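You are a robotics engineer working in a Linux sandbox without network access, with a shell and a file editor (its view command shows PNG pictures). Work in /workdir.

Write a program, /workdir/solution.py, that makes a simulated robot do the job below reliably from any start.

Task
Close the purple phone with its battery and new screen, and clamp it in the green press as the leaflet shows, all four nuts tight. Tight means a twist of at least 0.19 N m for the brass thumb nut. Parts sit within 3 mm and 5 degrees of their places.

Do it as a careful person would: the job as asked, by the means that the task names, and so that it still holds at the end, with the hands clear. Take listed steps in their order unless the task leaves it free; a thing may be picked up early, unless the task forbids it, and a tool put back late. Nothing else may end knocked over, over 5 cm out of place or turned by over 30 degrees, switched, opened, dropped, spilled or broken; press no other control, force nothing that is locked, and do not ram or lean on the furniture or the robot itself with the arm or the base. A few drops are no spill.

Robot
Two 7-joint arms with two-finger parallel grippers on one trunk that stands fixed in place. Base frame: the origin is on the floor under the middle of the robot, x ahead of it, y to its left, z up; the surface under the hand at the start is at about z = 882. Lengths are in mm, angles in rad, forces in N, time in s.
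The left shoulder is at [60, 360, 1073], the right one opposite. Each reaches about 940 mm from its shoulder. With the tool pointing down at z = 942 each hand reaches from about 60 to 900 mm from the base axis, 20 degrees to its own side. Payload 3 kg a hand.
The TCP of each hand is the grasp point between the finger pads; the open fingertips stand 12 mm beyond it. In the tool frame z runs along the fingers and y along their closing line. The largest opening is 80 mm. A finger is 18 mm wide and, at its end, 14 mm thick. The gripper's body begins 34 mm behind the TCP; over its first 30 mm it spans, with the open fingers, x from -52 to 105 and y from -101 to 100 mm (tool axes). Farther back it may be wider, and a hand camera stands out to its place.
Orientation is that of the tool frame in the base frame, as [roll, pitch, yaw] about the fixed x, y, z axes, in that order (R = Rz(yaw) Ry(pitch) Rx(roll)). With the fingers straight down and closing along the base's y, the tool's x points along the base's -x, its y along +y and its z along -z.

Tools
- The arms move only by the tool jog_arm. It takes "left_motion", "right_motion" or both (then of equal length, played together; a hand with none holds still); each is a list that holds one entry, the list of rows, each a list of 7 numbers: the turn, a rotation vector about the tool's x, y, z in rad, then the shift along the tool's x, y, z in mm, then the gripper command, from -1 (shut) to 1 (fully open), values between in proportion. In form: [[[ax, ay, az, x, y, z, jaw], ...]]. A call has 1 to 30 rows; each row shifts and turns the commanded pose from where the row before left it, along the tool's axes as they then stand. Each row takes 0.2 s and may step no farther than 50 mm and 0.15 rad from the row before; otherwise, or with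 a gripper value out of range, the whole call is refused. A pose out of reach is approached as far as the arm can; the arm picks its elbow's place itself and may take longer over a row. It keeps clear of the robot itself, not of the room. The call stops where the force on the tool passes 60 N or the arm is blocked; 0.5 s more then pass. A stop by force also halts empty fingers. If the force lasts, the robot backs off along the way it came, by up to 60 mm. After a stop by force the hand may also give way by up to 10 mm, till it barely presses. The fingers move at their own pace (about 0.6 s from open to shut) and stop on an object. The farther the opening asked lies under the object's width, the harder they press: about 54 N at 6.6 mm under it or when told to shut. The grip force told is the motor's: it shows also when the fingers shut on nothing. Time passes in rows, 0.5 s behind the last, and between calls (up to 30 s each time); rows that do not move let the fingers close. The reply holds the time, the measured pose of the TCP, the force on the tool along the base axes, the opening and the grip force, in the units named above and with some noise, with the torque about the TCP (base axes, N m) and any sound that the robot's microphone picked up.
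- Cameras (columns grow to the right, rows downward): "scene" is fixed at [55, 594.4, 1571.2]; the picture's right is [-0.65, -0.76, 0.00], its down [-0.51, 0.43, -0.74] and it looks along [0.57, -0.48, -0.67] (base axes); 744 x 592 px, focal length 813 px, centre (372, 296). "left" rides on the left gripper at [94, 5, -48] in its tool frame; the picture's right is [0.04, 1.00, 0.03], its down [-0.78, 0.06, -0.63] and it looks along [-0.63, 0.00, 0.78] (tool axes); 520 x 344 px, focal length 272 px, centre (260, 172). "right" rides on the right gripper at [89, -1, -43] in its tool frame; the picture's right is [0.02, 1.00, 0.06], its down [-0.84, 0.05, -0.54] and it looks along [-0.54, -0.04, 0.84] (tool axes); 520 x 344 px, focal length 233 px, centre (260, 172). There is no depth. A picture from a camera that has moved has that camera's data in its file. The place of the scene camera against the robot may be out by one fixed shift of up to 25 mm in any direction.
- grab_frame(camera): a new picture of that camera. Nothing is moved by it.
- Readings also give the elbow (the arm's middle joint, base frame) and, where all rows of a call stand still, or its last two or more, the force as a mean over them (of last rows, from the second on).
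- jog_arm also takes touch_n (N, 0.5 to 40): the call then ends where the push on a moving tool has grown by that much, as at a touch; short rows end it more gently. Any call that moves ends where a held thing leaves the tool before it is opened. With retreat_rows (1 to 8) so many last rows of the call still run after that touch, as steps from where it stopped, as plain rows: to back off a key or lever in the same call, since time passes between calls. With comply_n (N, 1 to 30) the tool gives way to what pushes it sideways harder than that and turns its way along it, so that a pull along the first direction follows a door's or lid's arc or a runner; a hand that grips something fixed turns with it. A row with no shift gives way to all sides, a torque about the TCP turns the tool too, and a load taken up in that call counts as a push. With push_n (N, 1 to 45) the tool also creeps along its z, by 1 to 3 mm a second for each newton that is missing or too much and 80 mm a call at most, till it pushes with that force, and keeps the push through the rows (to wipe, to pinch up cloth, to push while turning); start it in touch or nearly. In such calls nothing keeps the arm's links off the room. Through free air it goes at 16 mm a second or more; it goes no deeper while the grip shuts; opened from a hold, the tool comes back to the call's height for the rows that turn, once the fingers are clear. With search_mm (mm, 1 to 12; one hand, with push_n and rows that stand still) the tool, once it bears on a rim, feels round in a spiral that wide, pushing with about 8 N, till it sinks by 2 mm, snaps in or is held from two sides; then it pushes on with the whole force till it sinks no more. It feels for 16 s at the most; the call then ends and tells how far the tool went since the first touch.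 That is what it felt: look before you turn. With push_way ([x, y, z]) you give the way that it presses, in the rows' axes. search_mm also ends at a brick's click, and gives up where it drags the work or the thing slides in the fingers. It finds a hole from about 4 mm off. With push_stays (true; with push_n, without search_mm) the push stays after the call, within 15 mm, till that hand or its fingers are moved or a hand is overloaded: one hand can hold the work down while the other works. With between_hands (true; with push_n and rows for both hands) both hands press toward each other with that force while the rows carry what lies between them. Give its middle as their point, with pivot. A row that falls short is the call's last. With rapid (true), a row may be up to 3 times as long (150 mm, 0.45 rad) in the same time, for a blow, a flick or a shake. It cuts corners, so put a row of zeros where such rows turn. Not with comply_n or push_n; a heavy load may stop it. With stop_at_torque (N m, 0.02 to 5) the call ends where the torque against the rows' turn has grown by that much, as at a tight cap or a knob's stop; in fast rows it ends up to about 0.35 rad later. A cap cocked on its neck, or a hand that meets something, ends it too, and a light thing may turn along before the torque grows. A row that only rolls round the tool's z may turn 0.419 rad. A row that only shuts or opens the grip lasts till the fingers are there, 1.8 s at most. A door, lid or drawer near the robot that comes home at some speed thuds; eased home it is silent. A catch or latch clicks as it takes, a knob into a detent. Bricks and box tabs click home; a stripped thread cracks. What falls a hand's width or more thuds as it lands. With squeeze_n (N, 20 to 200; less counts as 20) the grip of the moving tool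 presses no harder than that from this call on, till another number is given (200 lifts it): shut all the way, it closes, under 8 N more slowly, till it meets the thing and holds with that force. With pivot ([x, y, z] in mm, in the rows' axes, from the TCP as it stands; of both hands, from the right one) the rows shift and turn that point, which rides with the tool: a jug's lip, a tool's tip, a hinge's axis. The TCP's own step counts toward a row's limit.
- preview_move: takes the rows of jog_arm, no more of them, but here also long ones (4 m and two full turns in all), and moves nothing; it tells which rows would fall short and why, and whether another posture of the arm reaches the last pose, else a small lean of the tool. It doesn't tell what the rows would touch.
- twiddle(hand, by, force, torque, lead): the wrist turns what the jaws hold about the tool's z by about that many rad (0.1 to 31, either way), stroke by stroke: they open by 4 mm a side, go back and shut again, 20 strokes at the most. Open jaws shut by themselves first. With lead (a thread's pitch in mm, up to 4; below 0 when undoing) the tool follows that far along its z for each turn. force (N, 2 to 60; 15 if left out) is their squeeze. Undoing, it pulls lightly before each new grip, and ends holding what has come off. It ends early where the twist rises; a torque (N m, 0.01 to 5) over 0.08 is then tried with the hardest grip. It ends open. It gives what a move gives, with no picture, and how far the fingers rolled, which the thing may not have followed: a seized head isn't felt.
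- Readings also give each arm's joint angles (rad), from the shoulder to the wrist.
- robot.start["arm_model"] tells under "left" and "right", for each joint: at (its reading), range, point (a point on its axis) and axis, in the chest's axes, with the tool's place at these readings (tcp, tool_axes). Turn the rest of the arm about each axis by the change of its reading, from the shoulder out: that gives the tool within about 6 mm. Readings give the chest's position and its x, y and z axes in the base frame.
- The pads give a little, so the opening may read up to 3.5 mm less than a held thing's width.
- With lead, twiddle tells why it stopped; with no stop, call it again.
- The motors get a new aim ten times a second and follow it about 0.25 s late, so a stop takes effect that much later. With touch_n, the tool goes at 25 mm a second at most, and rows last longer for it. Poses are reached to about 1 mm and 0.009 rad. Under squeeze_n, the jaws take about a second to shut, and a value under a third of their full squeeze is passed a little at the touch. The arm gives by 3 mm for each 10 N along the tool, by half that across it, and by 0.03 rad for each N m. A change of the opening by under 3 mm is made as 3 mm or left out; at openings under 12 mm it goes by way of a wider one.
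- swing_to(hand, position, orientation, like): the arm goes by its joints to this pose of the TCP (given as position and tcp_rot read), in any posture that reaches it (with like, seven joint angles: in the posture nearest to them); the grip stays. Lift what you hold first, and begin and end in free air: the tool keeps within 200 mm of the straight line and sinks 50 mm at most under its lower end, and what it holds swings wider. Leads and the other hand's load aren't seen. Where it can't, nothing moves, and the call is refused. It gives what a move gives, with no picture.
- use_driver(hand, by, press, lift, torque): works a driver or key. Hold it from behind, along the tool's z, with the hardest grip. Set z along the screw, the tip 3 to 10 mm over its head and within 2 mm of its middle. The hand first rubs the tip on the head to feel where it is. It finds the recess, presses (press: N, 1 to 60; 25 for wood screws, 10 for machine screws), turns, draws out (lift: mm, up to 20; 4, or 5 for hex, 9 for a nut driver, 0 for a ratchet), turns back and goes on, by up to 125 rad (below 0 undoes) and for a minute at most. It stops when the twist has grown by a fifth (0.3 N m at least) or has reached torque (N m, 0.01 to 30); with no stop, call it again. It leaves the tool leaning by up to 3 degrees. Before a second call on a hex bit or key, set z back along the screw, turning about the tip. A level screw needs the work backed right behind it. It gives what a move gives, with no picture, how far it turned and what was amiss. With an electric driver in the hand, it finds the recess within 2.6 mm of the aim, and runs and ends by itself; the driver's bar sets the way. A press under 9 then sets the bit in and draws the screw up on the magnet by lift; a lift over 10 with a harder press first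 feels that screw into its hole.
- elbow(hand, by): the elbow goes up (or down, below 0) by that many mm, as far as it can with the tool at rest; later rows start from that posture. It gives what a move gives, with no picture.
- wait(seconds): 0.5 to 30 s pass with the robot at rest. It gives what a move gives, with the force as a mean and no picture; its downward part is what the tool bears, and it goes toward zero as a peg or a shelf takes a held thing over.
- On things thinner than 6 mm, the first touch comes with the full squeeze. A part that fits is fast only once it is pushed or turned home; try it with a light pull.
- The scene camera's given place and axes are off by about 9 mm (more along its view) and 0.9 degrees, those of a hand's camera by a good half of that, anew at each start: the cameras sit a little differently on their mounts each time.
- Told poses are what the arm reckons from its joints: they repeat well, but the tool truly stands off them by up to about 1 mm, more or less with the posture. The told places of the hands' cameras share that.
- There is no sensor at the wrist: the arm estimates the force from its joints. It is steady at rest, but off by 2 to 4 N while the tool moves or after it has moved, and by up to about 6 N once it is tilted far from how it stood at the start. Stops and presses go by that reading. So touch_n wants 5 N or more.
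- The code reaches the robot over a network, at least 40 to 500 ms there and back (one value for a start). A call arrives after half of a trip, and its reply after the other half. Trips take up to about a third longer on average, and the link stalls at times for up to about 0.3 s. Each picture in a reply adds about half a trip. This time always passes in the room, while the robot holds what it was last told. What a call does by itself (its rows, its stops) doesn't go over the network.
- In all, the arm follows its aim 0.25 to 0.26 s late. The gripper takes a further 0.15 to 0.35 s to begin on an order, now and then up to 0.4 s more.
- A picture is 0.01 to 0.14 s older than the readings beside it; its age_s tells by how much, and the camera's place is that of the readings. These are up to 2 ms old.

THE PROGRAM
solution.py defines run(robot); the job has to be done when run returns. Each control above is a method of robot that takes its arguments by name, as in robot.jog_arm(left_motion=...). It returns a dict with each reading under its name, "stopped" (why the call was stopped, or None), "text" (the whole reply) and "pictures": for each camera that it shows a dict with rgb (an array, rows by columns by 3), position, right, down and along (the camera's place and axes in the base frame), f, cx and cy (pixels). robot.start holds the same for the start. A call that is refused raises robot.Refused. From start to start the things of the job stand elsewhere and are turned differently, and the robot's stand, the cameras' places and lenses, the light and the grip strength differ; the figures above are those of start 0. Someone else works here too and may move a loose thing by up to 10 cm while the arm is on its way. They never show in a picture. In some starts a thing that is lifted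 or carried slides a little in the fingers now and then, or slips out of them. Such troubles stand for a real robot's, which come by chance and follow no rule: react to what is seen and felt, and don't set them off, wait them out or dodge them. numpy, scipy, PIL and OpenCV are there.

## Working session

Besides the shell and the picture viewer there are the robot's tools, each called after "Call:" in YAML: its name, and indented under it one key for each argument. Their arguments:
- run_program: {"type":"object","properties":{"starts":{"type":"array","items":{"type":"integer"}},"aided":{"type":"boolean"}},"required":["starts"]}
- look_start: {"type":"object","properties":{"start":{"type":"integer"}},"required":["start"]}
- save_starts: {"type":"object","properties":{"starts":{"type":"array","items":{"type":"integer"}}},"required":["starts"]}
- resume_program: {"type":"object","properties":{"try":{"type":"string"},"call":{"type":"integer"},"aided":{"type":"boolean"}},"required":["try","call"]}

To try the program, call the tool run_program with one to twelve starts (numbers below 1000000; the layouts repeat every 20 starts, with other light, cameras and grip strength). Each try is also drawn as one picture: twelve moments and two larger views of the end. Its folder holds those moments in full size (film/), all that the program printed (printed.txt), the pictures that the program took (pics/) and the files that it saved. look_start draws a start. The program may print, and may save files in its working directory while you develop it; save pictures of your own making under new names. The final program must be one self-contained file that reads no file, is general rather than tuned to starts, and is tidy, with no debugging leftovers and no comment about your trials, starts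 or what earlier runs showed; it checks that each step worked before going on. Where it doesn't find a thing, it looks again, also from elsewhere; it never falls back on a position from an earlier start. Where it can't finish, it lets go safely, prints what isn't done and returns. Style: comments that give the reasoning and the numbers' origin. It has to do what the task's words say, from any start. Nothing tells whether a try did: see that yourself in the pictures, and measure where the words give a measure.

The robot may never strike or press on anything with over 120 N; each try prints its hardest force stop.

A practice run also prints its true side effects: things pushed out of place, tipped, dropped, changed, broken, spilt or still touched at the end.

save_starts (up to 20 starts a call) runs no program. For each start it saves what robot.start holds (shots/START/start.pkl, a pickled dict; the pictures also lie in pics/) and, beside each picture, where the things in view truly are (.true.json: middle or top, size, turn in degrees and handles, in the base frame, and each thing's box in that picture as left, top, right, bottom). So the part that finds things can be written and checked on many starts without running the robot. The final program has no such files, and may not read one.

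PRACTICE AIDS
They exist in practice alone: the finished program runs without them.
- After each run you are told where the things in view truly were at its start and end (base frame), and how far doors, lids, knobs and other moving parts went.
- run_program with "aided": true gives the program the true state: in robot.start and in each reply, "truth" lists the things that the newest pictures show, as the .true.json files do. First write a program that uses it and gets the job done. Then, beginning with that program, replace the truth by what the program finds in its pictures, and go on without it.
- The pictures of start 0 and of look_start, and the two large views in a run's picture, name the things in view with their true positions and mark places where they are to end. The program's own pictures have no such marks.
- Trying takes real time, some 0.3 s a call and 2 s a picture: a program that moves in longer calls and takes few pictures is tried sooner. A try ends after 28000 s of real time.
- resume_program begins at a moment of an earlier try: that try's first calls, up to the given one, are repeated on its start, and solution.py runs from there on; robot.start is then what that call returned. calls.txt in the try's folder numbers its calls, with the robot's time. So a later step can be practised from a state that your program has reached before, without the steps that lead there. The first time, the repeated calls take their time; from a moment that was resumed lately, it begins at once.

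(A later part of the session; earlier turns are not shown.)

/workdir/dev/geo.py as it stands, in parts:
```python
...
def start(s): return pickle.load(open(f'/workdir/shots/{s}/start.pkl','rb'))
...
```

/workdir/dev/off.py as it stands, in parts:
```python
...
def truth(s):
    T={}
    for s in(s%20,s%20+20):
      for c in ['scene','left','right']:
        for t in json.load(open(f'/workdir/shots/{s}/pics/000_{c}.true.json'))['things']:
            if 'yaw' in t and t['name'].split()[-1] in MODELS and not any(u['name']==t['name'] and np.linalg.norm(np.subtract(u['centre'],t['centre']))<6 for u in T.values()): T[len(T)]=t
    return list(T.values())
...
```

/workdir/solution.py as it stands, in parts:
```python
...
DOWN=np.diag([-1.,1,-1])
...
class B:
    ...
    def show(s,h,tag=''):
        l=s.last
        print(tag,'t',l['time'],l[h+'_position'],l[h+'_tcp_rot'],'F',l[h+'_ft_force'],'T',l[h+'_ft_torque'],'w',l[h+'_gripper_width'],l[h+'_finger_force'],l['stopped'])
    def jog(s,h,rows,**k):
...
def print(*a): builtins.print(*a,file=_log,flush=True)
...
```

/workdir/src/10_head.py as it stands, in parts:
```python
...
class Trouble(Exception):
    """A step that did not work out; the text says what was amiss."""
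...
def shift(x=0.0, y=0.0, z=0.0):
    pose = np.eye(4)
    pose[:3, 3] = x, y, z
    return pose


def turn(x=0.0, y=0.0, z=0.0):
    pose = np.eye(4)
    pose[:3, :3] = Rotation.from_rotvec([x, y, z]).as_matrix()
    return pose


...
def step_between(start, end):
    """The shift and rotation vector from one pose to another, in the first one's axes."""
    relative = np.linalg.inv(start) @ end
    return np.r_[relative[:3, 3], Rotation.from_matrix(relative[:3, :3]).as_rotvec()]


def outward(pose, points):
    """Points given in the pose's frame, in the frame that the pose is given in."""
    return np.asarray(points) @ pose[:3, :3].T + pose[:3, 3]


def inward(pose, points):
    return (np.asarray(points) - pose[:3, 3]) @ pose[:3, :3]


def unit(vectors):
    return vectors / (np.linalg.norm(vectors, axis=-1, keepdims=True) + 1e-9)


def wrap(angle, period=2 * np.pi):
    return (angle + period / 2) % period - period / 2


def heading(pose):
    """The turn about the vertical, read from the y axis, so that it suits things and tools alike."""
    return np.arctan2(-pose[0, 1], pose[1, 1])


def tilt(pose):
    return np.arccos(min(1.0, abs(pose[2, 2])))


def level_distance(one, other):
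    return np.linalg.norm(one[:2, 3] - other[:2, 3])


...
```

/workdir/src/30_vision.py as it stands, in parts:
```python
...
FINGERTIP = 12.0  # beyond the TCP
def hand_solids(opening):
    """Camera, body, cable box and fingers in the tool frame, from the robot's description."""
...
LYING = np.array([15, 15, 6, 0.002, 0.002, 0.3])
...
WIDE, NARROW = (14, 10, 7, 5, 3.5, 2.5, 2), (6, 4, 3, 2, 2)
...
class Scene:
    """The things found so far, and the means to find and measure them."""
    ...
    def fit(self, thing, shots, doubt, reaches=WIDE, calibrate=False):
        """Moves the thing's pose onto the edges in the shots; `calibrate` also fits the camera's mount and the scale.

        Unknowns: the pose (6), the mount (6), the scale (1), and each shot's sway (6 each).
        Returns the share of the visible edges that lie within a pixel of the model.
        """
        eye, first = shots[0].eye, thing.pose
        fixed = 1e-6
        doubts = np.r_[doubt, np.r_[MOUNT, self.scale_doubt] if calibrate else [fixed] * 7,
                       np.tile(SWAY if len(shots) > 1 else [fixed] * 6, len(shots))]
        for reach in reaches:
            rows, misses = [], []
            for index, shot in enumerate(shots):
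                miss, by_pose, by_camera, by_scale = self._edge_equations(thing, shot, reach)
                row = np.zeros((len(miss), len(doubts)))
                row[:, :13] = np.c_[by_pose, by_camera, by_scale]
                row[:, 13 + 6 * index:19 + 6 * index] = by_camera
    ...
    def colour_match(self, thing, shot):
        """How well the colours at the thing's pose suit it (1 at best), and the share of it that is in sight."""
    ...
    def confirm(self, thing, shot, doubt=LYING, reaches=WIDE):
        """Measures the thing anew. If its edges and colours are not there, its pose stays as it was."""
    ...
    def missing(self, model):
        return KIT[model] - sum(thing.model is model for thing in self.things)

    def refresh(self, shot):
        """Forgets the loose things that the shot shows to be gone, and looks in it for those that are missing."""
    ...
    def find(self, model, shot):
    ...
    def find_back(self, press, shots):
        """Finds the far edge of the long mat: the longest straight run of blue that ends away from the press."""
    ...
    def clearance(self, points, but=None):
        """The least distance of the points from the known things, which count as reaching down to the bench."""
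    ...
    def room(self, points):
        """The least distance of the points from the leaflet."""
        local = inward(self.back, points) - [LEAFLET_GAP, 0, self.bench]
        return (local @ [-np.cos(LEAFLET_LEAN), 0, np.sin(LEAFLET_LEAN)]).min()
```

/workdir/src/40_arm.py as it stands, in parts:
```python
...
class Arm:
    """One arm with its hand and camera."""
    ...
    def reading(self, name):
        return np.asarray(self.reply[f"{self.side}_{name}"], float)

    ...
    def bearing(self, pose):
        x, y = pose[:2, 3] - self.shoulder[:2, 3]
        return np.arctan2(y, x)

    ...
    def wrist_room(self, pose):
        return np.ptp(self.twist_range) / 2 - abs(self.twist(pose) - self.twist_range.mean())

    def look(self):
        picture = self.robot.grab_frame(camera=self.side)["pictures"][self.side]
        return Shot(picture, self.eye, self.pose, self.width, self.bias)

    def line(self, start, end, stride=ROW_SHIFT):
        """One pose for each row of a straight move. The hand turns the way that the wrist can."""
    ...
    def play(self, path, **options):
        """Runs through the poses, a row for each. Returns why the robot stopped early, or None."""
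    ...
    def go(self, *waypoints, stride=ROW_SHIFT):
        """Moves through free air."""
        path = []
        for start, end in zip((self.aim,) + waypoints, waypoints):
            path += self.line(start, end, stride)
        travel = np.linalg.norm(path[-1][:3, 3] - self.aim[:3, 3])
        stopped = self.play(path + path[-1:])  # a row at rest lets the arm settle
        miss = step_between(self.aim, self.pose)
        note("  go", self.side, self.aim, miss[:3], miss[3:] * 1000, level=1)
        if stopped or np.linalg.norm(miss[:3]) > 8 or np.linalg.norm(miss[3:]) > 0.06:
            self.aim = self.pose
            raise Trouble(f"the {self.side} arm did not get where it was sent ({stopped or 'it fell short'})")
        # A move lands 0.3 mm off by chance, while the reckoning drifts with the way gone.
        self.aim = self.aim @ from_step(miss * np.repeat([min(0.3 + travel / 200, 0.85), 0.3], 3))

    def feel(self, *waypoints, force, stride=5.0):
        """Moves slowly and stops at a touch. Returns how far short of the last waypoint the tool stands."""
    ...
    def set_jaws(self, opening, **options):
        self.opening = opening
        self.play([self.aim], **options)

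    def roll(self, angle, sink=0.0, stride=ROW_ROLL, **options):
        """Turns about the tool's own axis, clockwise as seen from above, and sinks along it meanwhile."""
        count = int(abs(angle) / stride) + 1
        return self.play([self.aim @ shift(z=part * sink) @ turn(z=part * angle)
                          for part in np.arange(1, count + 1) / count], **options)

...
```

```bash
cd /workdir && python - <<'E'
s=open('src/30_vision.py').read()
def rep(a,b):
    global s
    assert a in s,a
    s=s.replace(a,b)
rep("doubts = np.r_[doubt, np.r_","doubts = np.r_[doubt[:5], doubt[5] if thing.model.symmetry else fixed,\n                       np.r_")
open('src/30_vision.py','w').write(s)
s=open('src/40_arm.py').read()
rep('''            path += self.line(start, end, stride)
        travel = np.linalg.norm(path[-1][:3, 3] - self.aim[:3, 3])
        stopped = self.play(path + path[-1:])  # a row at rest lets the arm settle
''','''            path += self.line(start, end, stride) + [end]  # the row at rest lets the lagging arm catch up
        travel = np.linalg.norm(path[-1][:3, 3] - self.aim[:3, 3])
        stopped = self.play(path)
''')
open('src/40_arm.py','w').write(s)
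E
cat > src/50_job.py <<'E'
# ----------------------------------------------------------------- the job

class Grip:
    """How a part is held: across this width, with the fingertips this far over its underside, this hard."""

    def __init__(self, width, tips, squeeze, play=0.0):
        self.width, self.tips, self.squeeze = width, tips, squeeze
        self.play = play  # how far from the middle the fingers may take it


GRIPS = {
    PAD: Grip(59, 0.8, 20, play=20),
    PHONE: Grip(59, 1.2, 25, play=20),
    BATTERY: Grip(50, 1.0, 20, play=16),
    SCREEN: Grip(58.4, -0.7, 20, play=20),  # so thin that the tips reach past it, beside its pedestal
    PLATE: Grip(HANDLE_WIDTH, 11, 200),
    SPACER: Grip(20, 1.2, 20),
    NUT: Grip(27.6, 4.0, 20),
}
CARRY = 92.0  # over the bench; the studs end at 60 mm and a nut on them at 73
GUIDE_TOP = 35.0
LEAD = 1.25 / (2 * np.pi)  # an M8 thread, per radian
FLAT = np.pi / 6  # from one of a nut's twelve flats to the next


def hand_points(opening):
    """Points on the outside of the hand, in the tool frame."""
    points = []
    for middle, half, _ in hand_solids(opening):
        ticks = [np.linspace(-size, size, int(size / 4) + 3) for size in half[:2]] + [[half[2]]]
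        points.append(middle + np.stack(np.meshgrid(*ticks), -1).reshape(-1, 3))
    return np.vstack(points)


class Job:
    def __init__(self, robot):
        self.left, self.right = self.arms = Arm(robot, "left"), Arm(robot, "right")
        self.scene = Scene()
        self.press = None
        self.busy = None  # the arm that is over the work

    # ---- getting about

    def travel(self, arm, target, height=CARRY + FINGERTIP):
        """Goes to the target by way of a height that clears everything on the bench."""
        waypoints = [shift(z=self.scene.bench + height - pose[2, 3]) @ pose for pose in (arm.aim, target)
                     if pose[2, 3] < self.scene.bench + height - 3]
        arm.go(*waypoints, target)

    def engage(self, arm):
        """Parks the other arm to its own side of the press."""
        if self.busy is not arm:
            other, way = (self.right, -1) if arm is self.left else (self.left, 1)
            self.travel(other, shift(400, self.press.pose[1, 3] + way * 350, self.scene.bench + 300) @ DOWN)
            self.busy = arm

    def view(self, arm, point, distance, angle, lean=0.0):
        """Takes a picture of the point, from this distance and with the hand at this heading."""
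        hand = turn(z=angle) @ turn(y=lean) @ DOWN
        # The camera sits at about (90, 0, -45) in the tool frame. Between 0 and 50 degrees
        # from the fingers' line it sees the bench, beyond that the fingers.
        sighted = np.array([90, 0, -45]) + distance * np.array([-np.sin(0.5), 0, np.cos(0.5)])
        self.travel(arm, shift(*point) @ hand @ shift(*-sighted))
        return arm.look()

    def place_of(self, x, y, z):
        return shift(*np.array([x, y, z]) * self.scene.scale)

    # ---- finding the work

    def survey(self):
        scene = self.scene
        shots = []
        for lean, x in ((0.25, 470), (0.15, 620), (0.45, 330)):
            for arm, y in ((self.right, -170), (self.left, 230)):
                shots.append(self.view(arm, [x, y, scene.bench], 410, 0, lean))
                if scene.missing(PRESS):
                    scene.find(PRESS, shots[-1])
            if scene.things and len(shots) > 2:
                break
        else:
            raise Trouble("the press is not to be seen")
        self.press = scene.things[0]
        for arm in self.arms:
            self.engage(arm)
            self.calibrate(arm)
        scene.find_back(self.press, shots)
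        for shot in shots:
            scene.refresh(shot)
        note("survey missing", {model.name: scene.missing(model) for model in KIT if scene.missing(model)})

    def calibrate(self, arm):
        """Finds where the camera truly sits on the hand: only then does the press stand still in all views."""
        scene, press, known = self.scene, self.press, self.press.pose
        inner = np.sign(arm.twist_range.mean())  # the way in which the wrist has room
        shots = []
        for aside, distance, angle, lean in ((0, 260, 0, 0.3), (0, 200, 1.7, 0.1), (0, 200, 0.85, 0.4),
                                             (55, 200, 0, 0), (-55, 200, 0, 0), (0, 165, 0, 0)):
            shots.append(self.view(arm, outward(press.pose, [-10, aside, BASE_TOP]), distance,
                                   heading(press.pose) + inner * angle, lean))
            if len(shots) < 3:
                scene.fit(press, shots, LYING * [1, 1, 2, 1, 1, 1], (30, 22), calibrate=True)
            share = scene.fit(press, shots, LYING, calibrate=True)
            note("  cal", share, step_between(np.eye(4), arm.eye.error) * [1, 1, 1, 1e3, 1e3, 1e3], scene.scale * 100, press.pose, level=len(shots) < 6)
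        if share < 0.55:
            raise Trouble(f"the {arm.side} camera could not be calibrated")
        # The mount's place along the fingers shows least in the pictures, so the base is felt as well.
        base = press.pose @ self.place_of(0, 0, BASE_TOP) @ shift(z=FINGERTIP) @ DOWN
        arm.opening = 30.0
        arm.go(shift(z=6) @ base, stride=30)
        higher = arm.feel(shift(z=-7) @ base, force=7, stride=1.5) - 7
        note("  felt", higher, arm.reading("ft_force"))
        arm.go(shift(z=CARRY - BASE_TOP) @ base)
        if abs(higher) < 4:
            camera = shots[-1].camera
            arm.eye.error = arm.eye.error @ np.linalg.inv(camera) @ shift(z=higher) @ camera
            press.pose = shift(z=higher) @ press.pose
        if arm is self.arms[0]:
            scene.bench, scene.scale_doubt = press.pose[2, 3], 1e-6
        else:  # each arm's told poses are off in their own way
            arm.bias = known @ np.linalg.inv(press.pose)
            note("  bias", step_between(known, press.pose) * [1, 1, 1, 1e3, 1e3, 1e3])
            arm.aim, press.pose = arm.bias @ arm.aim, known

    def nearest_arm(self, *poses):
        return min(self.arms, key=lambda arm: max(level_distance(arm.shoulder, pose) for pose in poses))

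    def search(self, model):
        """Looks over the bench, piece by piece, until all parts of this kind are accounted for."""
        for x, y in ((170, 110), (170, -80), (0, 90), (170, -300), (0, -170)):
            if not self.scene.missing(model):
                return
            spot = self.press.pose @ shift(x, y)
            arm = self.nearest_arm(spot)
            self.engage(arm)
            arm.opening = 80.0
            self.scene.refresh(self.view(arm, spot[:3, 3], 270, heading(self.press.pose), 0.1))

    # ---- taking a part

    def plan_grasp(self, arm, thing, goal):
        """The tool's pose in the thing's frame that keeps best clear of the neighbours and the leaflet."""
        scene, grip = self.scene, GRIPS[thing.model]
        hand = hand_points(grip.width * scene.scale + 8)

        def merit(grasp):
            tool = thing.pose @ grasp
            points = outward(tool, hand)
            wrist = min(arm.wrist_room(tool), arm.wrist_room(self.turned(arm, thing.model, goal, grasp) @ grasp))
            return (min(scene.clearance(points, but=thing), 5) + 0.25 * min(scene.room(points), 20)
                    + 30 * min(wrist - 0.3, 0) - abs(wrap(heading(tool) - heading(self.press.pose)))
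                    - 0.1 * abs(grasp[0, 3]))

        spins = np.arange(0, 2 * np.pi, np.pi if thing.model.symmetry else np.pi / 18)
        grasps = [shift(x, 0, grip.tips * scene.scale) @ turn(z=spin) @ shift(z=FINGERTIP) @ DOWN
                  for spin in spins for x in {0, grip.play, -grip.play}]
        best = max(grasps, key=merit)
        note("  grasp", thing.pose @ best, "clear", scene.clearance(outward(thing.pose @ best, hand), but=thing), "room", scene.room(outward(thing.pose @ best, hand)))
        return best

    @staticmethod
    def turned(arm, model, goal, grasp):
        """Of the goal's equivalent turns, the one that suits the wrist."""
        if model is NUT:  # wound back, so that the first stroke is a long one
            return goal @ turn(z=arm.twist_range[1] - 0.4 + arm.bearing(goal) - heading(goal @ grasp))
        if not model.symmetry:
            return goal @ turn(z=-heading(grasp))
        return min((goal @ turn(z=angle) for angle in np.arange(0, 6, model.symmetry)),
                   key=lambda pose: abs(wrap(heading(pose @ grasp) - heading(goal))))

    def pick(self, arm, thing, goal):
        """Grips the thing. Returns the tool's pose in its frame."""
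        scene, grip = self.scene, GRIPS[thing.model]
        width = grip.width * scene.scale
        arm.opening = 80.0
        far = self.view(arm, thing.pose[:3, 3], 200, heading(self.press.pose))
        self.expect(thing, far, 20)
        for other in scene.things:
            if other.loose and other is not thing and level_distance(other.pose, thing.pose) < 110:
                scene.confirm(other, far, reaches=NARROW)
        scene.refresh(far)
        grasp = self.plan_grasp(arm, thing, goal)
        arm.opening = width + 8
        self.travel(arm, thing.pose @ grasp @ shift(z=-38))
        near = arm.look()
        self.expect(thing, near, 5)
        scene.fit(thing, [far, near], LYING, NARROW)
        note("  lies", thing.pose, truth=thing)
        short = arm.feel(thing.pose @ grasp @ shift(z=-25), thing.pose @ grasp, force=8)
        note("  short", short, step_between(thing.pose @ grasp, arm.pose) * [1, 1, 1, 1e3, 1e3, 1e3], arm.reading("ft_force"))
        if short > 3:
            raise Trouble(f"the fingers met something beside the {thing.model.name}")
        grasp = np.linalg.inv(thing.pose) @ arm.pose
        # Shut all the way, the jaws would fold a pad once it begins to bow.
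        arm.set_jaws(width - 2.5 if thing.model is PAD else 0.0, squeeze_n=grip.squeeze)
        note("  gripped", arm.width, width, arm.reading("finger_force"))
        if not self.holds(arm, thing):
            raise Trouble(f"the grip missed the {thing.model.name}")
        thing.loose = False
        return grasp

    def expect(self, thing, shot, within):
        """Measures the thing in the shot. Someone may have moved it; then it is sought anew."""
        before = thing.pose
        if not self.scene.confirm(thing, shot) or level_distance(before, thing.pose) > within:
            self.scene.things.remove(thing)
            self.scene.refresh(shot)
            raise Trouble(f"the {thing.model.name} is not where it was")

    def holds(self, arm, thing):
        return -4 < arm.width - GRIPS[thing.model].width * self.scene.scale < 2.5

    # ---- putting it in

    def measure_press(self, shot):
        press, before = self.press, self.press.pose
        share = self.scene.fit(press, [shot], np.array([0.3, 0.3, 0.05, 0.0002, 0.0002, 0.003]), (4, 3, 2, 2))
        note("  press", share, step_between(self.home, press.pose) * [1, 1, 1, 1e3, 1e3, 1e3])
        for thing in self.scene.things:
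            if not thing.loose and thing is not press:
                thing.pose = press.pose @ np.linalg.inv(before) @ thing.pose

    def measure_held(self, arm, thing, grasp):
        """How the thing sits in the fingers now, and where the press is in the same picture."""
        if not self.holds(arm, thing):
            raise Trouble(f"the {thing.model.name} has slipped out")
        shot = arm.look()
        thing.pose = shot.tool @ np.linalg.inv(grasp)
        share = self.scene.fit(thing, [shot], np.array([3, 0.5, 1, 0.005, 0.05, 0.01]))
        now = np.linalg.inv(thing.pose) @ shot.tool
        note("  held", share, step_between(np.linalg.inv(grasp), np.linalg.inv(now)) * [1, 1, 1, 1e3, 1e3, 1e3], arm.width, truth=thing)
        self.measure_press(shot)
        return now

    def insert(self, arm, thing, grasp, place, mouth):
        scene = self.scene
        if not thing.model.symmetry:  # a round part's frame is turned to the hand's
            grasp = turn(z=-heading(grasp)) @ grasp
        place = np.linalg.inv(self.press.pose) @ self.turned(arm, thing.model, self.press.pose @ place, grasp)

        def tool(height):
            return self.press.pose @ shift(z=height - place[2, 3]) @ place @ grasp

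        arm.go(shift(z=10) @ arm.aim, stride=10)
        self.travel(arm, tool(CARRY), CARRY + grasp[2, 3])
        grasp = self.measure_held(arm, thing, grasp)
        mouth *= scene.scale
        for _ in range(3):
            arm.go(tool(mouth + 5), stride=20)
            grasp = self.measure_held(arm, thing, grasp)
            note("  off", step_between(tool(mouth + 5), arm.pose) * [1, 1, 1, 1e3, 1e3, 1e3])
            # The fingers come to rest on the phone's rim before the battery is down.
            floor = place[2, 3] + (PHONE.height - BAY_FLOOR - grasp[2, 3] + FINGERTIP if thing.model is BATTERY else 0)
            short = arm.feel(tool(mouth + 3), tool(floor - 2), force=10, stride=2) - 2
            note("  down", short, step_between(tool(floor), arm.pose) * [1, 1, 1, 1e3, 1e3, 1e3], arm.reading("ft_force"), arm.width)
            if short < 2.5:
                thing.pose = self.press.pose @ place
                return
        raise Trouble(f"the {thing.model.name} does not go in")

    def release(self, arm, thing):
        arm.set_jaws(GRIPS[thing.model].width * self.scene.scale + 8)

    def inspect(self, arm, thing):
        goal = thing.pose
        arm.go(shift(z=self.scene.bench + CARRY + FINGERTIP - arm.aim[2, 3]) @ arm.aim)
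        shot = arm.look()
        share = self.scene.fit(thing, [shot], np.array([3, 3, 3, 0.05, 0.05, 0.05]))
        note("  inspect", share, self.scene.colour_match(thing, shot), step_between(goal, thing.pose) * [1, 1, 1, 1e3, 1e3, 1e3], truth=thing)

    def add(self, model, place, mouth):
        """Brings one part of this kind to its place in the press."""
        scene = self.scene
        for _ in range(4):
            note("ADD", model.name)
            if not any(thing.model is model and thing.loose for thing in scene.things):
                self.search(model)
            goal = self.press.pose @ place
            things = [thing for thing in scene.things if thing.model is model and thing.loose]
            if not things:
                raise Trouble(f"no {model.name} is to be seen")
            thing = min(things, key=lambda thing: level_distance(thing.pose, goal))
            arm = self.nearest_arm(thing.pose, goal)
            self.engage(arm)
            try:
                grasp = self.pick(arm, thing, goal)
                self.insert(arm, thing, grasp, place, mouth)
                if model is NUT:
                    self.run_down(arm, thing)
                self.release(arm, thing)
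                self.inspect(arm, thing)
                return thing
            except Trouble as trouble:
                note("TROUBLE", trouble)
                if not thing.loose:
                    if self.holds(arm, thing):
                        raise
                    scene.things.remove(thing)
                self.release(arm, thing)
                arm.go(shift(z=scene.bench + CARRY + FINGERTIP - arm.aim[2, 3]) @ arm.aim)
                if not thing.loose:
                    arm.opening = 80.0
                    scene.refresh(self.view(arm, [*arm.aim[:2, 3], scene.bench], 270, heading(self.press.pose)))
        raise Trouble(f"the {model.name} could not be put in")

    # ---- the nuts

    def stroke_room(self, arm):
        """How far the wrist can still turn a nut."""
        return arm.wrist - arm.twist_range[0] - 0.3

    def wind_back(self, arm, nut):
        """Lets go and turns back by whole flats, so that the next grip does not turn the nut."""
        self.release(arm, nut)
        arm.roll(-FLAT * int((arm.twist_range[1] - 0.25 - arm.wrist) / FLAT))

    def run_down(self, arm, nut):
        lead = LEAD * self.scene.scale
        left = 4.4 * 2 * np.pi
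        angle = self.stroke_room(arm)
        arm.roll(angle, angle * lead, stride=0.3)
        left -= angle
        seat = shift(z=arm.pose[2, 3] - arm.aim[2, 3]) @ arm.aim
        note("  first", angle, arm.pose, arm.reading("ft_force"), truth=nut)
        arm.play([shift(z=2.5) @ seat] * 2)
        note("  pull", arm.pose[2, 3] - seat[2, 3], arm.reading("ft_force"))
        arm.play([seat])
        while left > 0.5:
            self.wind_back(arm, nut)
            arm.set_jaws(0.0)
            angle = min(left, self.stroke_room(arm))
            stopped = arm.roll(angle, angle * lead, stop_at_torque=0.35)
            left -= angle
            note("  stroke", angle, arm.pose, arm.reading("ft_force"), arm.reading("ft_torque")[2], arm.width, bool(stopped), truth=nut, level=not stopped)
        nut.pose = shift(z=arm.pose[2, 3] - seat[2, 3] - 0.9) @ nut.pose
        self.holds_on.append([arm, nut, arm.aim])

    def tighten(self, hold):
        arm, nut, pose = hold
        lead = LEAD * self.scene.scale
        self.engage(arm)
        arm.opening = GRIPS[NUT].width * self.scene.scale + 8
        pose = pose @ turn(z=-FLAT * int((arm.twist_range[1] - 0.4 - arm.twist(pose)) / FLAT))
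        self.travel(arm, shift(z=14) @ pose)
        arm.feel(pose, force=10)
        turned = 0.0
        for _ in range(8):
            if self.stroke_room(arm) < 1:
                self.wind_back(arm, nut)
            arm.set_jaws(0.0, squeeze_n=40)
            wrist, angle = arm.wrist, self.stroke_room(arm) - 0.2
            stopped = arm.roll(angle, angle * lead, stride=0.15, stop_at_torque=0.4)
            note("  turn", wrist - arm.wrist, bool(stopped), arm.pose, arm.reading("ft_force"), arm.reading("ft_torque")[2], arm.width, truth=nut)
            arm.roll(0.08, stride=0.03)
            turned += wrist - arm.wrist
            held = arm.reading("ft_torque")[2]
            self.release(arm, nut)
            twist = held - arm.reading("ft_torque")[2]
            note("  twist", twist, truth=nut)
            if twist > 0.35:
                break
        hold[2] = arm.aim
        return turned

    def work(self):
        self.survey()
        self.press.loose = False
        self.home = self.press.pose
        self.holds_on = []
        self.add(PAD, self.place_of(0, 0, BASE_TOP), GUIDE_TOP)
        self.add(PHONE, self.place_of(0, 0, 20), GUIDE_TOP)
        self.add(BATTERY, self.place_of(BAY_MIDDLE, 0, 20 + BAY_FLOOR), 28)
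        self.add(SCREEN, self.place_of(0, 0, 27.6), GUIDE_TOP)
        self.add(PAD, self.place_of(0, 0, 30.4), GUIDE_TOP)
        self.add(PLATE, self.place_of(0, 0, 36.2), STUD_TOP)
        for x, y in STUDS:
            self.add(SPACER, self.place_of(x, y, 44.2), STUD_TOP)
        for x, y in STUDS:
            self.add(NUT, self.place_of(x, y, 58.7), STUD_TOP)
        for _ in range(3):
            note("ROUND")
            if max([self.tighten(hold) for hold in self.holds_on]) < 0.5:
                break
        self.view(self.busy, self.press.pose[:3, 3], 250, heading(self.press.pose))


def run(robot):
    job = Job(robot)
    try:
        job.work()
    except Trouble as trouble:
        print("Not done:", trouble)
E
cat > dev/wrap.py <<'E'


# ======== development wrapper ========
import pickle as _pk, time as _tm, traceback as _tb
_D = dict(t=0.0, n=0, truth=None, log=None, rec=[])
def _f(a):
    if isinstance(a, np.ndarray) and a.shape == (4, 4):
        return "<%.1f %.1f %.1f h%.1f t%.1f>" % (*a[:3, 3], np.degrees(heading(a)), np.degrees(tilt(a)))
    if isinstance(a, (np.ndarray, tuple)) and np.ndim(a): return "[" + " ".join("%.1f" % x if len(a) > 2 else "%.2f" % x for x in a) + "]"
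    if isinstance(a, (float, np.floating, np.ndarray)): return "%.2f" % a
    return str(a)
def note(*a, level=0, truth=None):
    s = " ".join(map(_f, a))
    if truth is not None and _D["truth"]:
        c = [t for t in _D["truth"] if t["name"].endswith(truth.model.name.split()[-1]) and "yaw" in t]
        if c:
            t = min(c, key=lambda t: np.linalg.norm(np.r_[t["centre"][:2], t["foot_top_z"][0]] - truth.pose[:3, 3]))
            s += " TRUE %g %g %g h%g t%g" % (*t["centre"][:2], t["foot_top_z"][0], t["yaw"], t["tilt"])
    print("%s%d %.0f %s" % ("." if level else "", _D["n"], _D["t"], s), file=_D["log"], flush=True)
class _Proxy:
    def __init__(s, r):
        s._r = r; s.start = r.start; s.Refused = r.Refused; s._f = open("rec.pkl", "wb"); s._keep("start", {}, r.start)
    def _keep(s, name, k, r):
        q = dict(r)
        if q.get("pictures"):
            q["pictures"] = {c: dict(p, rgb=cv2.imencode(".png", np.asarray(p["rgb"]))[1].tobytes()) for c, p in q["pictures"].items()}
        _pk.dump((name, k, q), s._f); s._f.flush()
    def __getattr__(s, name):
        def call(**k):
            r = getattr(s._r, name)(**k); _D["n"] += 1; _D["t"] = r.get("time", _D["t"]); _D["truth"] = r.get("truth") or _D["truth"]
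            s._keep(name, k, r)
            extra = [l for l in r["text"].split("\n") if "sound" in l.lower() or "heard" in l.lower()]
            if extra: note("  SOUND", extra)
            if r.get("stopped"): note("  STOP", r["stopped"][:150], level="as was asked" in r["stopped"] or "torque grew" in r["stopped"])
            return r
        return call
_run = run
def run(robot):
    _D["log"] = open("log.txt", "w"); t0 = _tm.process_time()
    try: _run(_Proxy(robot))
    except Exception: note("CRASH", _tb.format_exc()); print("CRASH")
    note("END cpu", _tm.process_time() - t0)
E
cat > build.py <<'E'
import glob,re,sys
src=''.join(open(f).read().rstrip('\n')+'\n\n\n' for f in sorted(glob.glob('/workdir/src/*.py'))).rstrip('\n')+'\n'
if 'final' in sys.argv: src=re.sub(r'(?m)^ *note\(.*\n','',src)
else:
    src+=open('/workdir/dev/wrap.py').read()
    for f in sys.argv[1:]: src+='\n'+open(f).read()
compile(src,'s','exec');open('/workdir/solution.py','w').write(src);print(len(src.split('\n')),'lines')
E
cat > dev/x_two.py <<'E'
_add=Job.add
def add(self,model,*a):
    if model is SCREEN: raise Trouble('test ends')
    return _add(self,model,*a)
Job.add=add
E
python build.py dev/x_two.py
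```

```text
1173 lines
```

Call:
run_program:
  starts: [0,18]
  aided: true

```text
start 0: the program ran to its end; ended at 51 s after 30 calls; force stops 0; side effects: none; picture: runs/011_start0/film.png
truly, at the start (base frame, mm): green screen press middle [477.0, 180.0, 912.0], turned 13.0 degrees; red press pad middle [511.0, -37.0, 898.0], turned 13.0 degrees; open purple phone middle [433.0, 294.0, 898.0], turned -4.0 degrees; pouch battery middle [715.0, -52.0, 897.0], turned 172.0 degrees; replacement screen middle [492.0, 45.0, 896.0], turned 13.0 degrees; red press pad middle [725.0, -137.0, 898.0], turned 8.0 degrees; pressure plate middle [693.0, 108.0, 912.0], turned 137.0 degrees; nylon spacer middle [701.0, 339.0, 891.0], turned 62.0 degrees; nylon spacer middle [707.0, 301.0, 891.0], turned 24.0 degrees; nylon spacer middle [728.0, 266.0, 891.0], turned 44.0 degrees; nylon spacer middle [644.0, 336.0, 891.0], turned 97.0 degrees; brass thumb nut middle [671.0, 286.0, 894.0], turned -166.0 degrees; brass thumb nut middle [677.0, 235.0, 894.0], turned -53.0 degrees; brass thumb nut middle [598.0, 339.0, 894.0], turned 69.0 degrees; brass thumb nut middle [611.0, 216.0, 894.0], turned 118.0 degrees; corroded circuit board middle [466.0, -159.0, 883.0], turned -71.0 degrees
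truly, at the end (base frame, mm): green screen press middle [477.0, 180.0, 912.0], turned 13.0 degrees; red press pad middle [511.0, -37.0, 898.0], turned 13.0 degrees; open purple phone middle [433.0, 294.0, 898.0], turned -4.0 degrees; pouch battery middle [715.0, -52.0, 897.0], turned 172.0 degrees; replacement screen middle [492.0, 45.0, 896.0], turned 13.0 degrees; pressure plate middle [693.0, 108.0, 912.0], turned 137.0 degrees; nylon spacer middle [701.0, 339.0, 891.0], turned 62.0 degrees; nylon spacer middle [707.0, 301.0, 891.0], turned 24.0 degrees; nylon spacer middle [728.0, 266.0, 891.0], turned 44.0 degrees; nylon spacer middle [644.0, 336.0, 891.0], turned 97.0 degrees; brass thumb nut middle [671.0, 286.0, 894.0], turned -166.0 degrees; brass thumb nut middle [677.0, 235.0, 894.0], turned -53.0 degrees; brass thumb nut middle [598.0, 339.0, 894.0], turned 69.0 degrees; brass thumb nut middle [611.0, 216.0, 894.0], turned 118.0 degrees; phone mat middle [433.0, 294.0, 888.0], turned -94.0 degrees; screen mat middle [501.0, 5.0, 888.0], turned -77.0 degrees
truly, parts that move: bath lid turns from 0 (shut) to 105 (open) degrees: -0 at the start, -0 to -0 on the way, -0 at the end
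Not done: the right arm did not get where it was sent (it fell short)

start 18: the program ran to its end; ended at 40 s after 30 calls; force stops 0; side effects: none; picture: runs/011_start18/film.png
truly, at the start (base frame, mm): green screen press middle [360.0, 277.0, 912.0], turned 13.0 degrees; red press pad middle [378.0, 69.0, 898.0], turned 13.0 degrees; open purple phone middle [336.0, 386.0, 900.0], turned 16.0 degrees; pouch battery middle [592.0, 65.0, 897.0], turned 160.0 degrees; replacement screen middle [358.0, 155.0, 897.0], turned 13.0 degrees; red press pad middle [614.0, -25.0, 898.0], turned 12.0 degrees; pressure plate middle [534.0, 228.0, 911.0], turned -69.0 degrees; nylon spacer middle [548.0, 435.0, 893.0], turned 93.0 degrees; nylon spacer middle [589.0, 393.0, 893.0], turned -109.0 degrees; nylon spacer middle [455.0, 391.0, 893.0], turned 93.0 degrees; nylon spacer middle [505.0, 444.0, 893.0], turned 9.0 degrees; brass thumb nut middle [526.0, 359.0, 896.0], turned -159.0 degrees; brass thumb nut middle [598.0, 334.0, 896.0], turned 73.0 degrees; brass thumb nut middle [478.0, 421.0, 896.0], turned 152.0 degrees; brass thumb nut middle [473.0, 321.0, 896.0], turned 157.0 degrees; phone mat middle [336.0, 386.0, 890.0], turned -74.0 degrees
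truly, at the end (base frame, mm): green screen press middle [360.0, 277.0, 912.0], turned 13.0 degrees; red press pad middle [378.0, 69.0, 898.0], turned 13.0 degrees; open purple phone middle [336.0, 386.0, 900.0], turned 16.0 degrees; pouch battery middle [592.0, 65.0, 897.0], turned 160.0 degrees; replacement screen middle [358.0, 155.0, 897.0], turned 13.0 degrees; red press pad middle [614.0, -25.0, 898.0], turned 12.0 degrees; pressure plate middle [534.0, 228.0, 911.0], turned -69.0 degrees; nylon spacer middle [548.0, 435.0, 893.0], turned 93.0 degrees; nylon spacer middle [589.0, 393.0, 893.0], turned -109.0 degrees; nylon spacer middle [455.0, 391.0, 893.0], turned 93.0 degrees; nylon spacer middle [505.0, 444.0, 893.0], turned 9.0 degrees; brass thumb nut middle [526.0, 359.0, 896.0], turned -159.0 degrees; brass thumb nut middle [598.0, 334.0, 896.0], turned 73.0 degrees; brass thumb nut middle [478.0, 421.0, 896.0], turned 152.0 degrees; brass thumb nut middle [473.0, 321.0, 896.0], turned 157.0 degrees; phone mat middle [336.0, 386.0, 890.0], turned -74.0 degrees
truly, parts that move: bath lid turns from 0 (shut) to 105 (open) degrees: -0 at the start, -0 to -0 on the way, -0 at the end
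Not done: the right arm did not get where it was sent (it fell short)
```

```bash
cd /workdir && cat runs/011_start0/log.txt; tail -16 runs/011_start18/log.txt; python - <<'E'
import pickle
f=open('/workdir/runs/011_start0/rec.pkl','rb');R=[]
while 1:
    try:R.append(pickle.load(f))
    except EOFError:break
print(R[-1][2]['text'])
E
wc -l src/*
```

```text
.1 2   go right <444.6 -170.0 1211.4 h-0.0 t14.3> [0.3 -0.6 -0.5] [-0.4 0.0 -0.6]
.2 2   confirm press False 0.33 0.59 0.63 <480.2 197.6 878.7 h-167.5 t0.0>
.2 2   confirm press False 0.14 0.38 0.90 <562.5 205.6 877.6 h32.8 t0.0>
.2 2   confirm press False 0.30 0.22 0.38 <615.9 286.1 879.2 h-13.6 t0.0>
.3 4   go left <444.6 230.0 1211.4 h-0.0 t14.3> [0.3 0.1 0.4] [1.5 -2.0 0.4]
4 4   confirm press True 0.86 0.91 1.00 <470.9 179.1 895.9 h13.4 t0.1>
.5 7   go right <561.7 -170.0 1207.2 h-0.0 t8.6> [-0.3 0.5 0.4] [5.8 -0.0 -1.6]
.7 10   go left <561.7 230.0 1207.2 h-0.0 t8.6> [-0.5 -0.2 0.1] [-0.3 4.0 -0.6]
.9 12   go right <400.0 -170.9 1180.0 h-0.0 t0.0> [0.0 0.2 0.1] [1.6 -2.0 1.6]
.10 14   go left <481.7 181.7 1095.1 h13.4 t17.2> [1.0 -0.3 -0.2] [1.0 -2.0 1.8]
.11 14   cal 0.86 [-0.4 0.3 0.1 -4.5 -2.1 -0.6] 96.35 <473.6 176.9 896.7 h13.3 t0.1>
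.12 19   go left <464.6 167.4 1041.1 h-84.1 t5.7> [0.8 1.0 0.7] [1.2 1.0 4.1]
.13 19   cal 0.85 [2.2 1.2 0.7 -4.2 -2.3 -2.8] 100.61 <476.8 179.9 884.5 h13.4 t0.2>
.14 22   go left <504.1 151.3 1021.1 h-35.3 t22.9> [-0.4 0.2 0.2] [-4.8 1.0 -1.8]
.15 22   cal 0.82 [2.7 0.2 3.6 -2.9 -6.0 1.5] 100.57 <476.6 179.4 881.4 h13.1 t0.2>
.16 26   go left <448.7 229.3 1026.1 h13.1 t0.0> [0.4 0.3 -0.2] [1.6 -2.0 2.0]
.17 26   cal 0.83 [2.5 -0.3 4.8 -3.5 -6.6 7.3] 100.22 <476.5 179.2 881.1 h12.8 t0.1>
.18 28   go left <473.2 122.1 1025.5 h12.8 t0.0> [-0.0 -0.3 -0.4] [0.6 -0.0 -1.5]
.19 28   cal 0.84 [2.2 -0.6 5.3 -3.9 -5.5 7.1] 99.91 <476.4 179.3 881.1 h12.8 t0.1>
.20 31   go left <477.3 179.5 995.0 h12.8 t0.0> [-0.2 0.5 -0.0] [1.6 -0.0 -0.9]
21 31   cal 0.84 [2.3 -0.8 5.6 -4.6 -5.6 6.9] 99.81 <476.4 179.3 881.1 h12.8 t0.1>
.22 33   go left <476.4 179.3 913.1 h12.8 t0.1> [0.3 -0.0 0.7] [-0.6 4.0 -2.7]
.23 36   STOP stopped in row 8 (left hand): the force on the tool changed by as much as was asked; the commanded pose now lies on the row's line, as far along as th
23 36   felt 0.62 [-2.5 0.9 3.2]
.24 37   go left <476.4 179.3 985.1 h12.8 t0.1> [0.3 0.1 -0.0] [2.6 0.0 -0.7]
.25 40   go left <400.0 529.3 1181.7 h-0.0 t0.0> [0.4 -0.2 -0.8] [2.6 0.0 1.6]
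.26 43   go right <487.1 181.8 1081.0 h12.8 t17.2> [-0.7 -0.3 0.0] [0.3 -4.0 4.1]
.27 43   cal 0.79 [-0.5 -0.4 6.9 9.2 -12.2 -3.8] 99.81 <475.5 179.5 891.2 h13.0 t0.1>
.28 48   go right <463.2 183.9 1035.7 h110.4 t5.7> [0.5 0.2 -0.5] [1.5 3.0 0.4]
.29 48   cal 0.78 [-1.8 1.3 5.9 3.7 -11.0 -3.1] 99.81 <478.3 179.2 893.1 h13.0 t0.4>
.30 51   go right <490.0 216.9 1029.6 h61.7 t22.9> [7.5 1.6 2.4] [52.6 -53.8 -138.5]
30 51 END cpu 1.55
.17 21   cal 0.76 [-0.8 4.8 3.1 7.1 -4.7 2.5] 93.07 <359.9 277.2 885.2 h13.1 t0.2>
.18 22   go left <356.9 220.0 1029.6 h13.1 t0.0> [-0.1 -0.2 0.5] [-3.6 0.0 -4.7]
.19 22   cal 0.77 [-0.8 4.6 3.7 7.3 -5.7 5.4] 92.92 <359.8 277.1 884.8 h12.9 t0.2>
.20 24   go left <360.7 277.3 998.7 h12.9 t0.0> [-0.3 0.3 0.4] [3.6 2.0 3.4]
21 24   cal 0.77 [-0.8 4.4 3.9 7.1 -5.8 5.2] 92.77 <359.8 277.1 884.9 h12.9 t0.1>
.22 25   go left <359.9 277.1 915.9 h12.9 t0.1> [0.2 -0.4 -0.6] [1.6 3.5 1.8]
.23 27   STOP stopped in row 7 (left hand): the force on the tool changed by as much as was asked; the commanded pose now lies on the row's line, as far along as th
23 27   felt -0.21 [0.1 0.1 -0.8]
.24 29   go left <359.9 277.1 987.9 h12.9 t0.1> [0.3 0.3 -0.4] [3.6 3.5 1.8]
.25 31   go left <400.0 627.1 1184.7 h-0.0 t0.0> [0.5 0.1 -0.2] [1.6 -0.0 -3.6]
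.26 34   go right <370.6 279.5 1084.0 h12.9 t17.2> [0.1 -0.2 -0.1] [0.7 -0.0 -0.2]
.27 34   cal 0.82 [-0.5 0.1 1.0 4.3 -4.4 -1.5] 92.77 <363.0 277.3 888.7 h12.7 t0.2>
.28 38   go right <350.8 281.8 1033.1 h110.1 t5.7> [0.1 -0.2 -0.3] [-3.6 -0.0 0.2]
.29 38   cal 0.78 [-0.8 -1.6 -1.9 1.4 -2.9 -0.5] 92.77 <361.0 277.1 890.9 h12.7 t0.4>
.30 40   go right <373.0 314.6 1027.4 h61.4 t22.9> [16.9 1.2 4.7] [112.2 -121.5 -323.2]
30 40 END cpu 1.47
time: 51.1
left_position: [400.0, 529.0, 1182.2]
left_tcp_rot: [-3.141, 0.0, 3.14]
left_ft_force: [1.3, 0.9, -1.9]
left_ft_torque: [-0.17, -0.02, 0.0]
left_gripper_width: 29.5
left_finger_force: 0.0
left_joint angles: [-0.14, -0.592, -0.251, 2.335, -0.141, 1.386, -0.325]
left_elbow: [-51.9, 365.1, 1380.0]
right_position: [484.9, 210.8, 1030.3]
right_tcp_rot: [3.14, -0.346, -1.916]
right_ft_force: [-0.5, -1.0, -0.2]
right_ft_torque: [-0.06, -0.1, -0.1]
right_gripper_width: 79.9
right_finger_force: 0.1
right_joint angles: [0.874, 1.086, 0.323, 0.443, -0.361, 1.972, -0.23]
right_elbow: [242.1, -101.1, 1150.7]
right hand out of reach, approached as far as the arm can: row 8 (row 8: the arm is stretched; short by 4.0 mm and 0.052 rad)
right joints allow a turn about the tool's z of: [2.269, -3.491]
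chest position: [-0.1, 0.1, 1073.1]
chest axes: [[1.0, 0.0, 0.0], [0.0, 1.0, -0.0001], [0.0, 0.0001, 1.0]]
   83 src/10_head.py
  195 src/20_models.py
  342 src/30_vision.py
  112 src/40_arm.py
  392 src/50_job.py
 1124 total
```

```bash
cd /workdir && cat > dev/ed.py <<'E'
import glob
class Ed:
    def __init__(s,n): s.f=glob.glob(f'/workdir/src/{n}*')[0];s.s=open(s.f).read()
    def __enter__(s): return s
    def __exit__(s,t,*a):
        if t is None: open(s.f,'w').write(s.s)
    def __call__(s,a,b):
        assert s.s.count(a)==1,(s.s.count(a),a)
        s.s=s.s.replace(a,b)
    def span(s,a,z,b):
        i=s.s.index(a);j=s.s.index(z,i);s.s=s.s[:i]+b+s.s[j:]
E
cd dev; python - <<'E'
from ed import Ed
with Ed(40) as r:
    r('''        self.shoulder = shift(*joints["point"][0])
''','''        self.shoulder = shift(*np.add(robot.start["chest position"], joints["point"][0]))
''')
    r('''    def look(self):''','''    def reach_room(self, pose):
        """How much farther the arm could stretch. Its links, from arm_model: 719 mm to the wrist, 88 across, 207."""
        x, y, z = inward(pose, self.shoulder[:3, 3])
        return 719 - np.hypot(np.hypot(x, y) - 88, z + 207)

    def within_reach(self, pose):
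        while self.reach_room(pose) < 20:
            pose = shift(*5 * unit(self.shoulder[:2, 3] - pose[:2, 3])) @ pose
        return pose

    def look(self):''')
with Ed(50) as r:
    r("self.travel(arm, shift(*point) @ hand @ shift(*-sighted))","self.travel(arm, arm.within_reach(shift(*point) @ hand @ shift(*-sighted)))")
    r("((0, 260, 0, 0.3), (0, 200, 1.7, 0.1), (0, 200, 0.85, 0.4),","((0, 260, 0, 0.4), (0, 200, 1.7, 0), (0, 200, 0.85, 0.3),")
    r('''        shots = []
        for aside''','''        doubt = LYING * ([1, 1, 2, 1, 1, 1] if arm is self.arms[0] else [0.1, 0.1, 0.1, 1, 1, 0.05])
        shots = []
        for aside''')
    r("LYING * [1, 1, 2, 1, 1, 1], (30","doubt, (30")
    r("scene.fit(press, shots, LYING, calibrate","scene.fit(press, shots, doubt, calibrate")
    r('''        higher = arm.feel(shift(z=-7) @ base, force=7, stride=1.5) - 7
        note("  felt", higher, arm.reading("ft_force"))
''','''        arm.feel(shift(z=-7) @ base, force=7, stride=1.5)
        note("  felt", arm.pose[2, 3] - base[2, 3], arm.reading("ft_force"))
        arm.play([shift(z=-2) @ arm.aim])  # some 6 N, so that the tips surely bear on it
        higher = arm.pose[2, 3] - base[2, 3]
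        note("  felt", higher, arm.reading("ft_force"))
''')
E
cd ..; python build.py
```

```text
1181 lines
```

Call:
run_program:
  starts: [0,18]
  aided: true

```text
start 0: the program ran to its end; ended at 1277 s after 592 calls; force stops 0; side effects: none; picture: runs/012_start0/film.png
truly, at the start (base frame, mm): green screen press middle [477.0, 180.0, 912.0], turned 13.0 degrees; red press pad middle [511.0, -37.0, 898.0], turned 13.0 degrees; open purple phone middle [433.0, 294.0, 898.0], turned -4.0 degrees; pouch battery middle [715.0, -52.0, 897.0], turned 172.0 degrees; replacement screen middle [492.0, 45.0, 896.0], turned 13.0 degrees; red press pad middle [725.0, -137.0, 898.0], turned 8.0 degrees; pressure plate middle [693.0, 108.0, 912.0], turned 137.0 degrees; nylon spacer middle [701.0, 339.0, 891.0], turned 62.0 degrees; nylon spacer middle [707.0, 301.0, 891.0], turned 24.0 degrees; nylon spacer middle [728.0, 266.0, 891.0], turned 44.0 degrees; nylon spacer middle [644.0, 336.0, 891.0], turned 97.0 degrees; brass thumb nut middle [671.0, 286.0, 894.0], turned -166.0 degrees; brass thumb nut middle [677.0, 235.0, 894.0], turned -53.0 degrees; brass thumb nut middle [598.0, 339.0, 894.0], turned 69.0 degrees; brass thumb nut middle [611.0, 216.0, 894.0], turned 118.0 degrees; corroded circuit board middle [466.0, -159.0, 883.0], turned -71.0 degrees
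truly, at the end (base frame, mm): green screen press middle [477.0, 179.0, 912.0], turned 12.0 degrees; pressure plate middle [476.0, 178.0, 935.0], turned -168.0 degrees; nylon spacer middle [538.0, 235.0, 931.0], turned 64.0 degrees; nylon spacer middle [415.0, 121.0, 930.0], turned 34.0 degrees; nylon spacer middle [556.0, 152.0, 931.0], turned 67.0 degrees; nylon spacer middle [397.0, 205.0, 929.0], turned 99.0 degrees; brass thumb nut middle [538.0, 236.0, 942.0], turned 102.0 degrees; brass thumb nut middle [557.0, 152.0, 942.0], turned 34.0 degrees; brass thumb nut middle [416.0, 122.0, 941.0], turned 176.0 degrees; brass thumb nut middle [398.0, 206.0, 940.0], turned 121.0 degrees; phone mat middle [433.0, 294.0, 888.0], turned -94.0 degrees; screen mat middle [501.0, 5.0, 888.0], turned -77.0 degrees; corroded circuit board middle [466.0, -159.0, 883.0], turned -71.0 degrees; press parts mat middle [691.0, 90.0, 888.0], turned -82.0 degrees; corroded circuit board middle [484.0, -237.0, 883.0], turned 119.0 degrees; bath lid middle [704.0, -360.0, 997.0], turned to -0.0 degrees (shut 0.0, open 105.0)
truly, parts that move: bath lid turns from 0 (shut) to 105 (open) degrees: -0 at the start, -0 to -0 on the way, -0 at the end

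start 18: the program ran to its end; ended at 78 s after 57 calls; force stops 0; side effects: none; picture: runs/012_start18/film.png
truly, at the start (base frame, mm): green screen press middle [360.0, 277.0, 912.0], turned 13.0 degrees; red press pad middle [378.0, 69.0, 898.0], turned 13.0 degrees; open purple phone middle [336.0, 386.0, 900.0], turned 16.0 degrees; pouch battery middle [592.0, 65.0, 897.0], turned 160.0 degrees; replacement screen middle [358.0, 155.0, 897.0], turned 13.0 degrees; red press pad middle [614.0, -25.0, 898.0], turned 12.0 degrees; pressure plate middle [534.0, 228.0, 911.0], turned -69.0 degrees; nylon spacer middle [548.0, 435.0, 893.0], turned 93.0 degrees; nylon spacer middle [589.0, 393.0, 893.0], turned -109.0 degrees; nylon spacer middle [455.0, 391.0, 893.0], turned 93.0 degrees; nylon spacer middle [505.0, 444.0, 893.0], turned 9.0 degrees; brass thumb nut middle [526.0, 359.0, 896.0], turned -159.0 degrees; brass thumb nut middle [598.0, 334.0, 896.0], turned 73.0 degrees; brass thumb nut middle [478.0, 421.0, 896.0], turned 152.0 degrees; brass thumb nut middle [473.0, 321.0, 896.0], turned 157.0 degrees; phone mat middle [336.0, 386.0, 890.0], turned -74.0 degrees
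truly, at the end (base frame, mm): green screen press middle [360.0, 277.0, 912.0], turned 13.0 degrees; red press pad middle [378.0, 69.0, 898.0], turned 13.0 degrees; open purple phone middle [336.0, 386.0, 900.0], turned 16.0 degrees; pouch battery middle [592.0, 65.0, 897.0], turned 160.0 degrees; replacement screen middle [358.0, 155.0, 897.0], turned 13.0 degrees; red press pad middle [614.0, -25.0, 898.0], turned 12.0 degrees; pressure plate middle [534.0, 228.0, 911.0], turned -69.0 degrees; nylon spacer middle [548.0, 435.0, 893.0], turned 93.0 degrees; nylon spacer middle [589.0, 393.0, 893.0], turned -109.0 degrees; nylon spacer middle [455.0, 391.0, 893.0], turned 93.0 degrees; nylon spacer middle [505.0, 444.0, 893.0], turned 9.0 degrees; brass thumb nut middle [526.0, 359.0, 896.0], turned -159.0 degrees; brass thumb nut middle [598.0, 334.0, 896.0], turned 73.0 degrees; brass thumb nut middle [478.0, 421.0, 896.0], turned 152.0 degrees; brass thumb nut middle [473.0, 321.0, 896.0], turned 157.0 degrees; screen mat middle [368.0, 113.0, 890.0], turned -77.0 degrees
truly, parts that move: bath lid turns from 0 (shut) to 105 (open) degrees: -0 at the start, -0 to -0 on the way, -0 at the end
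Not done: the pad could not be put in
```

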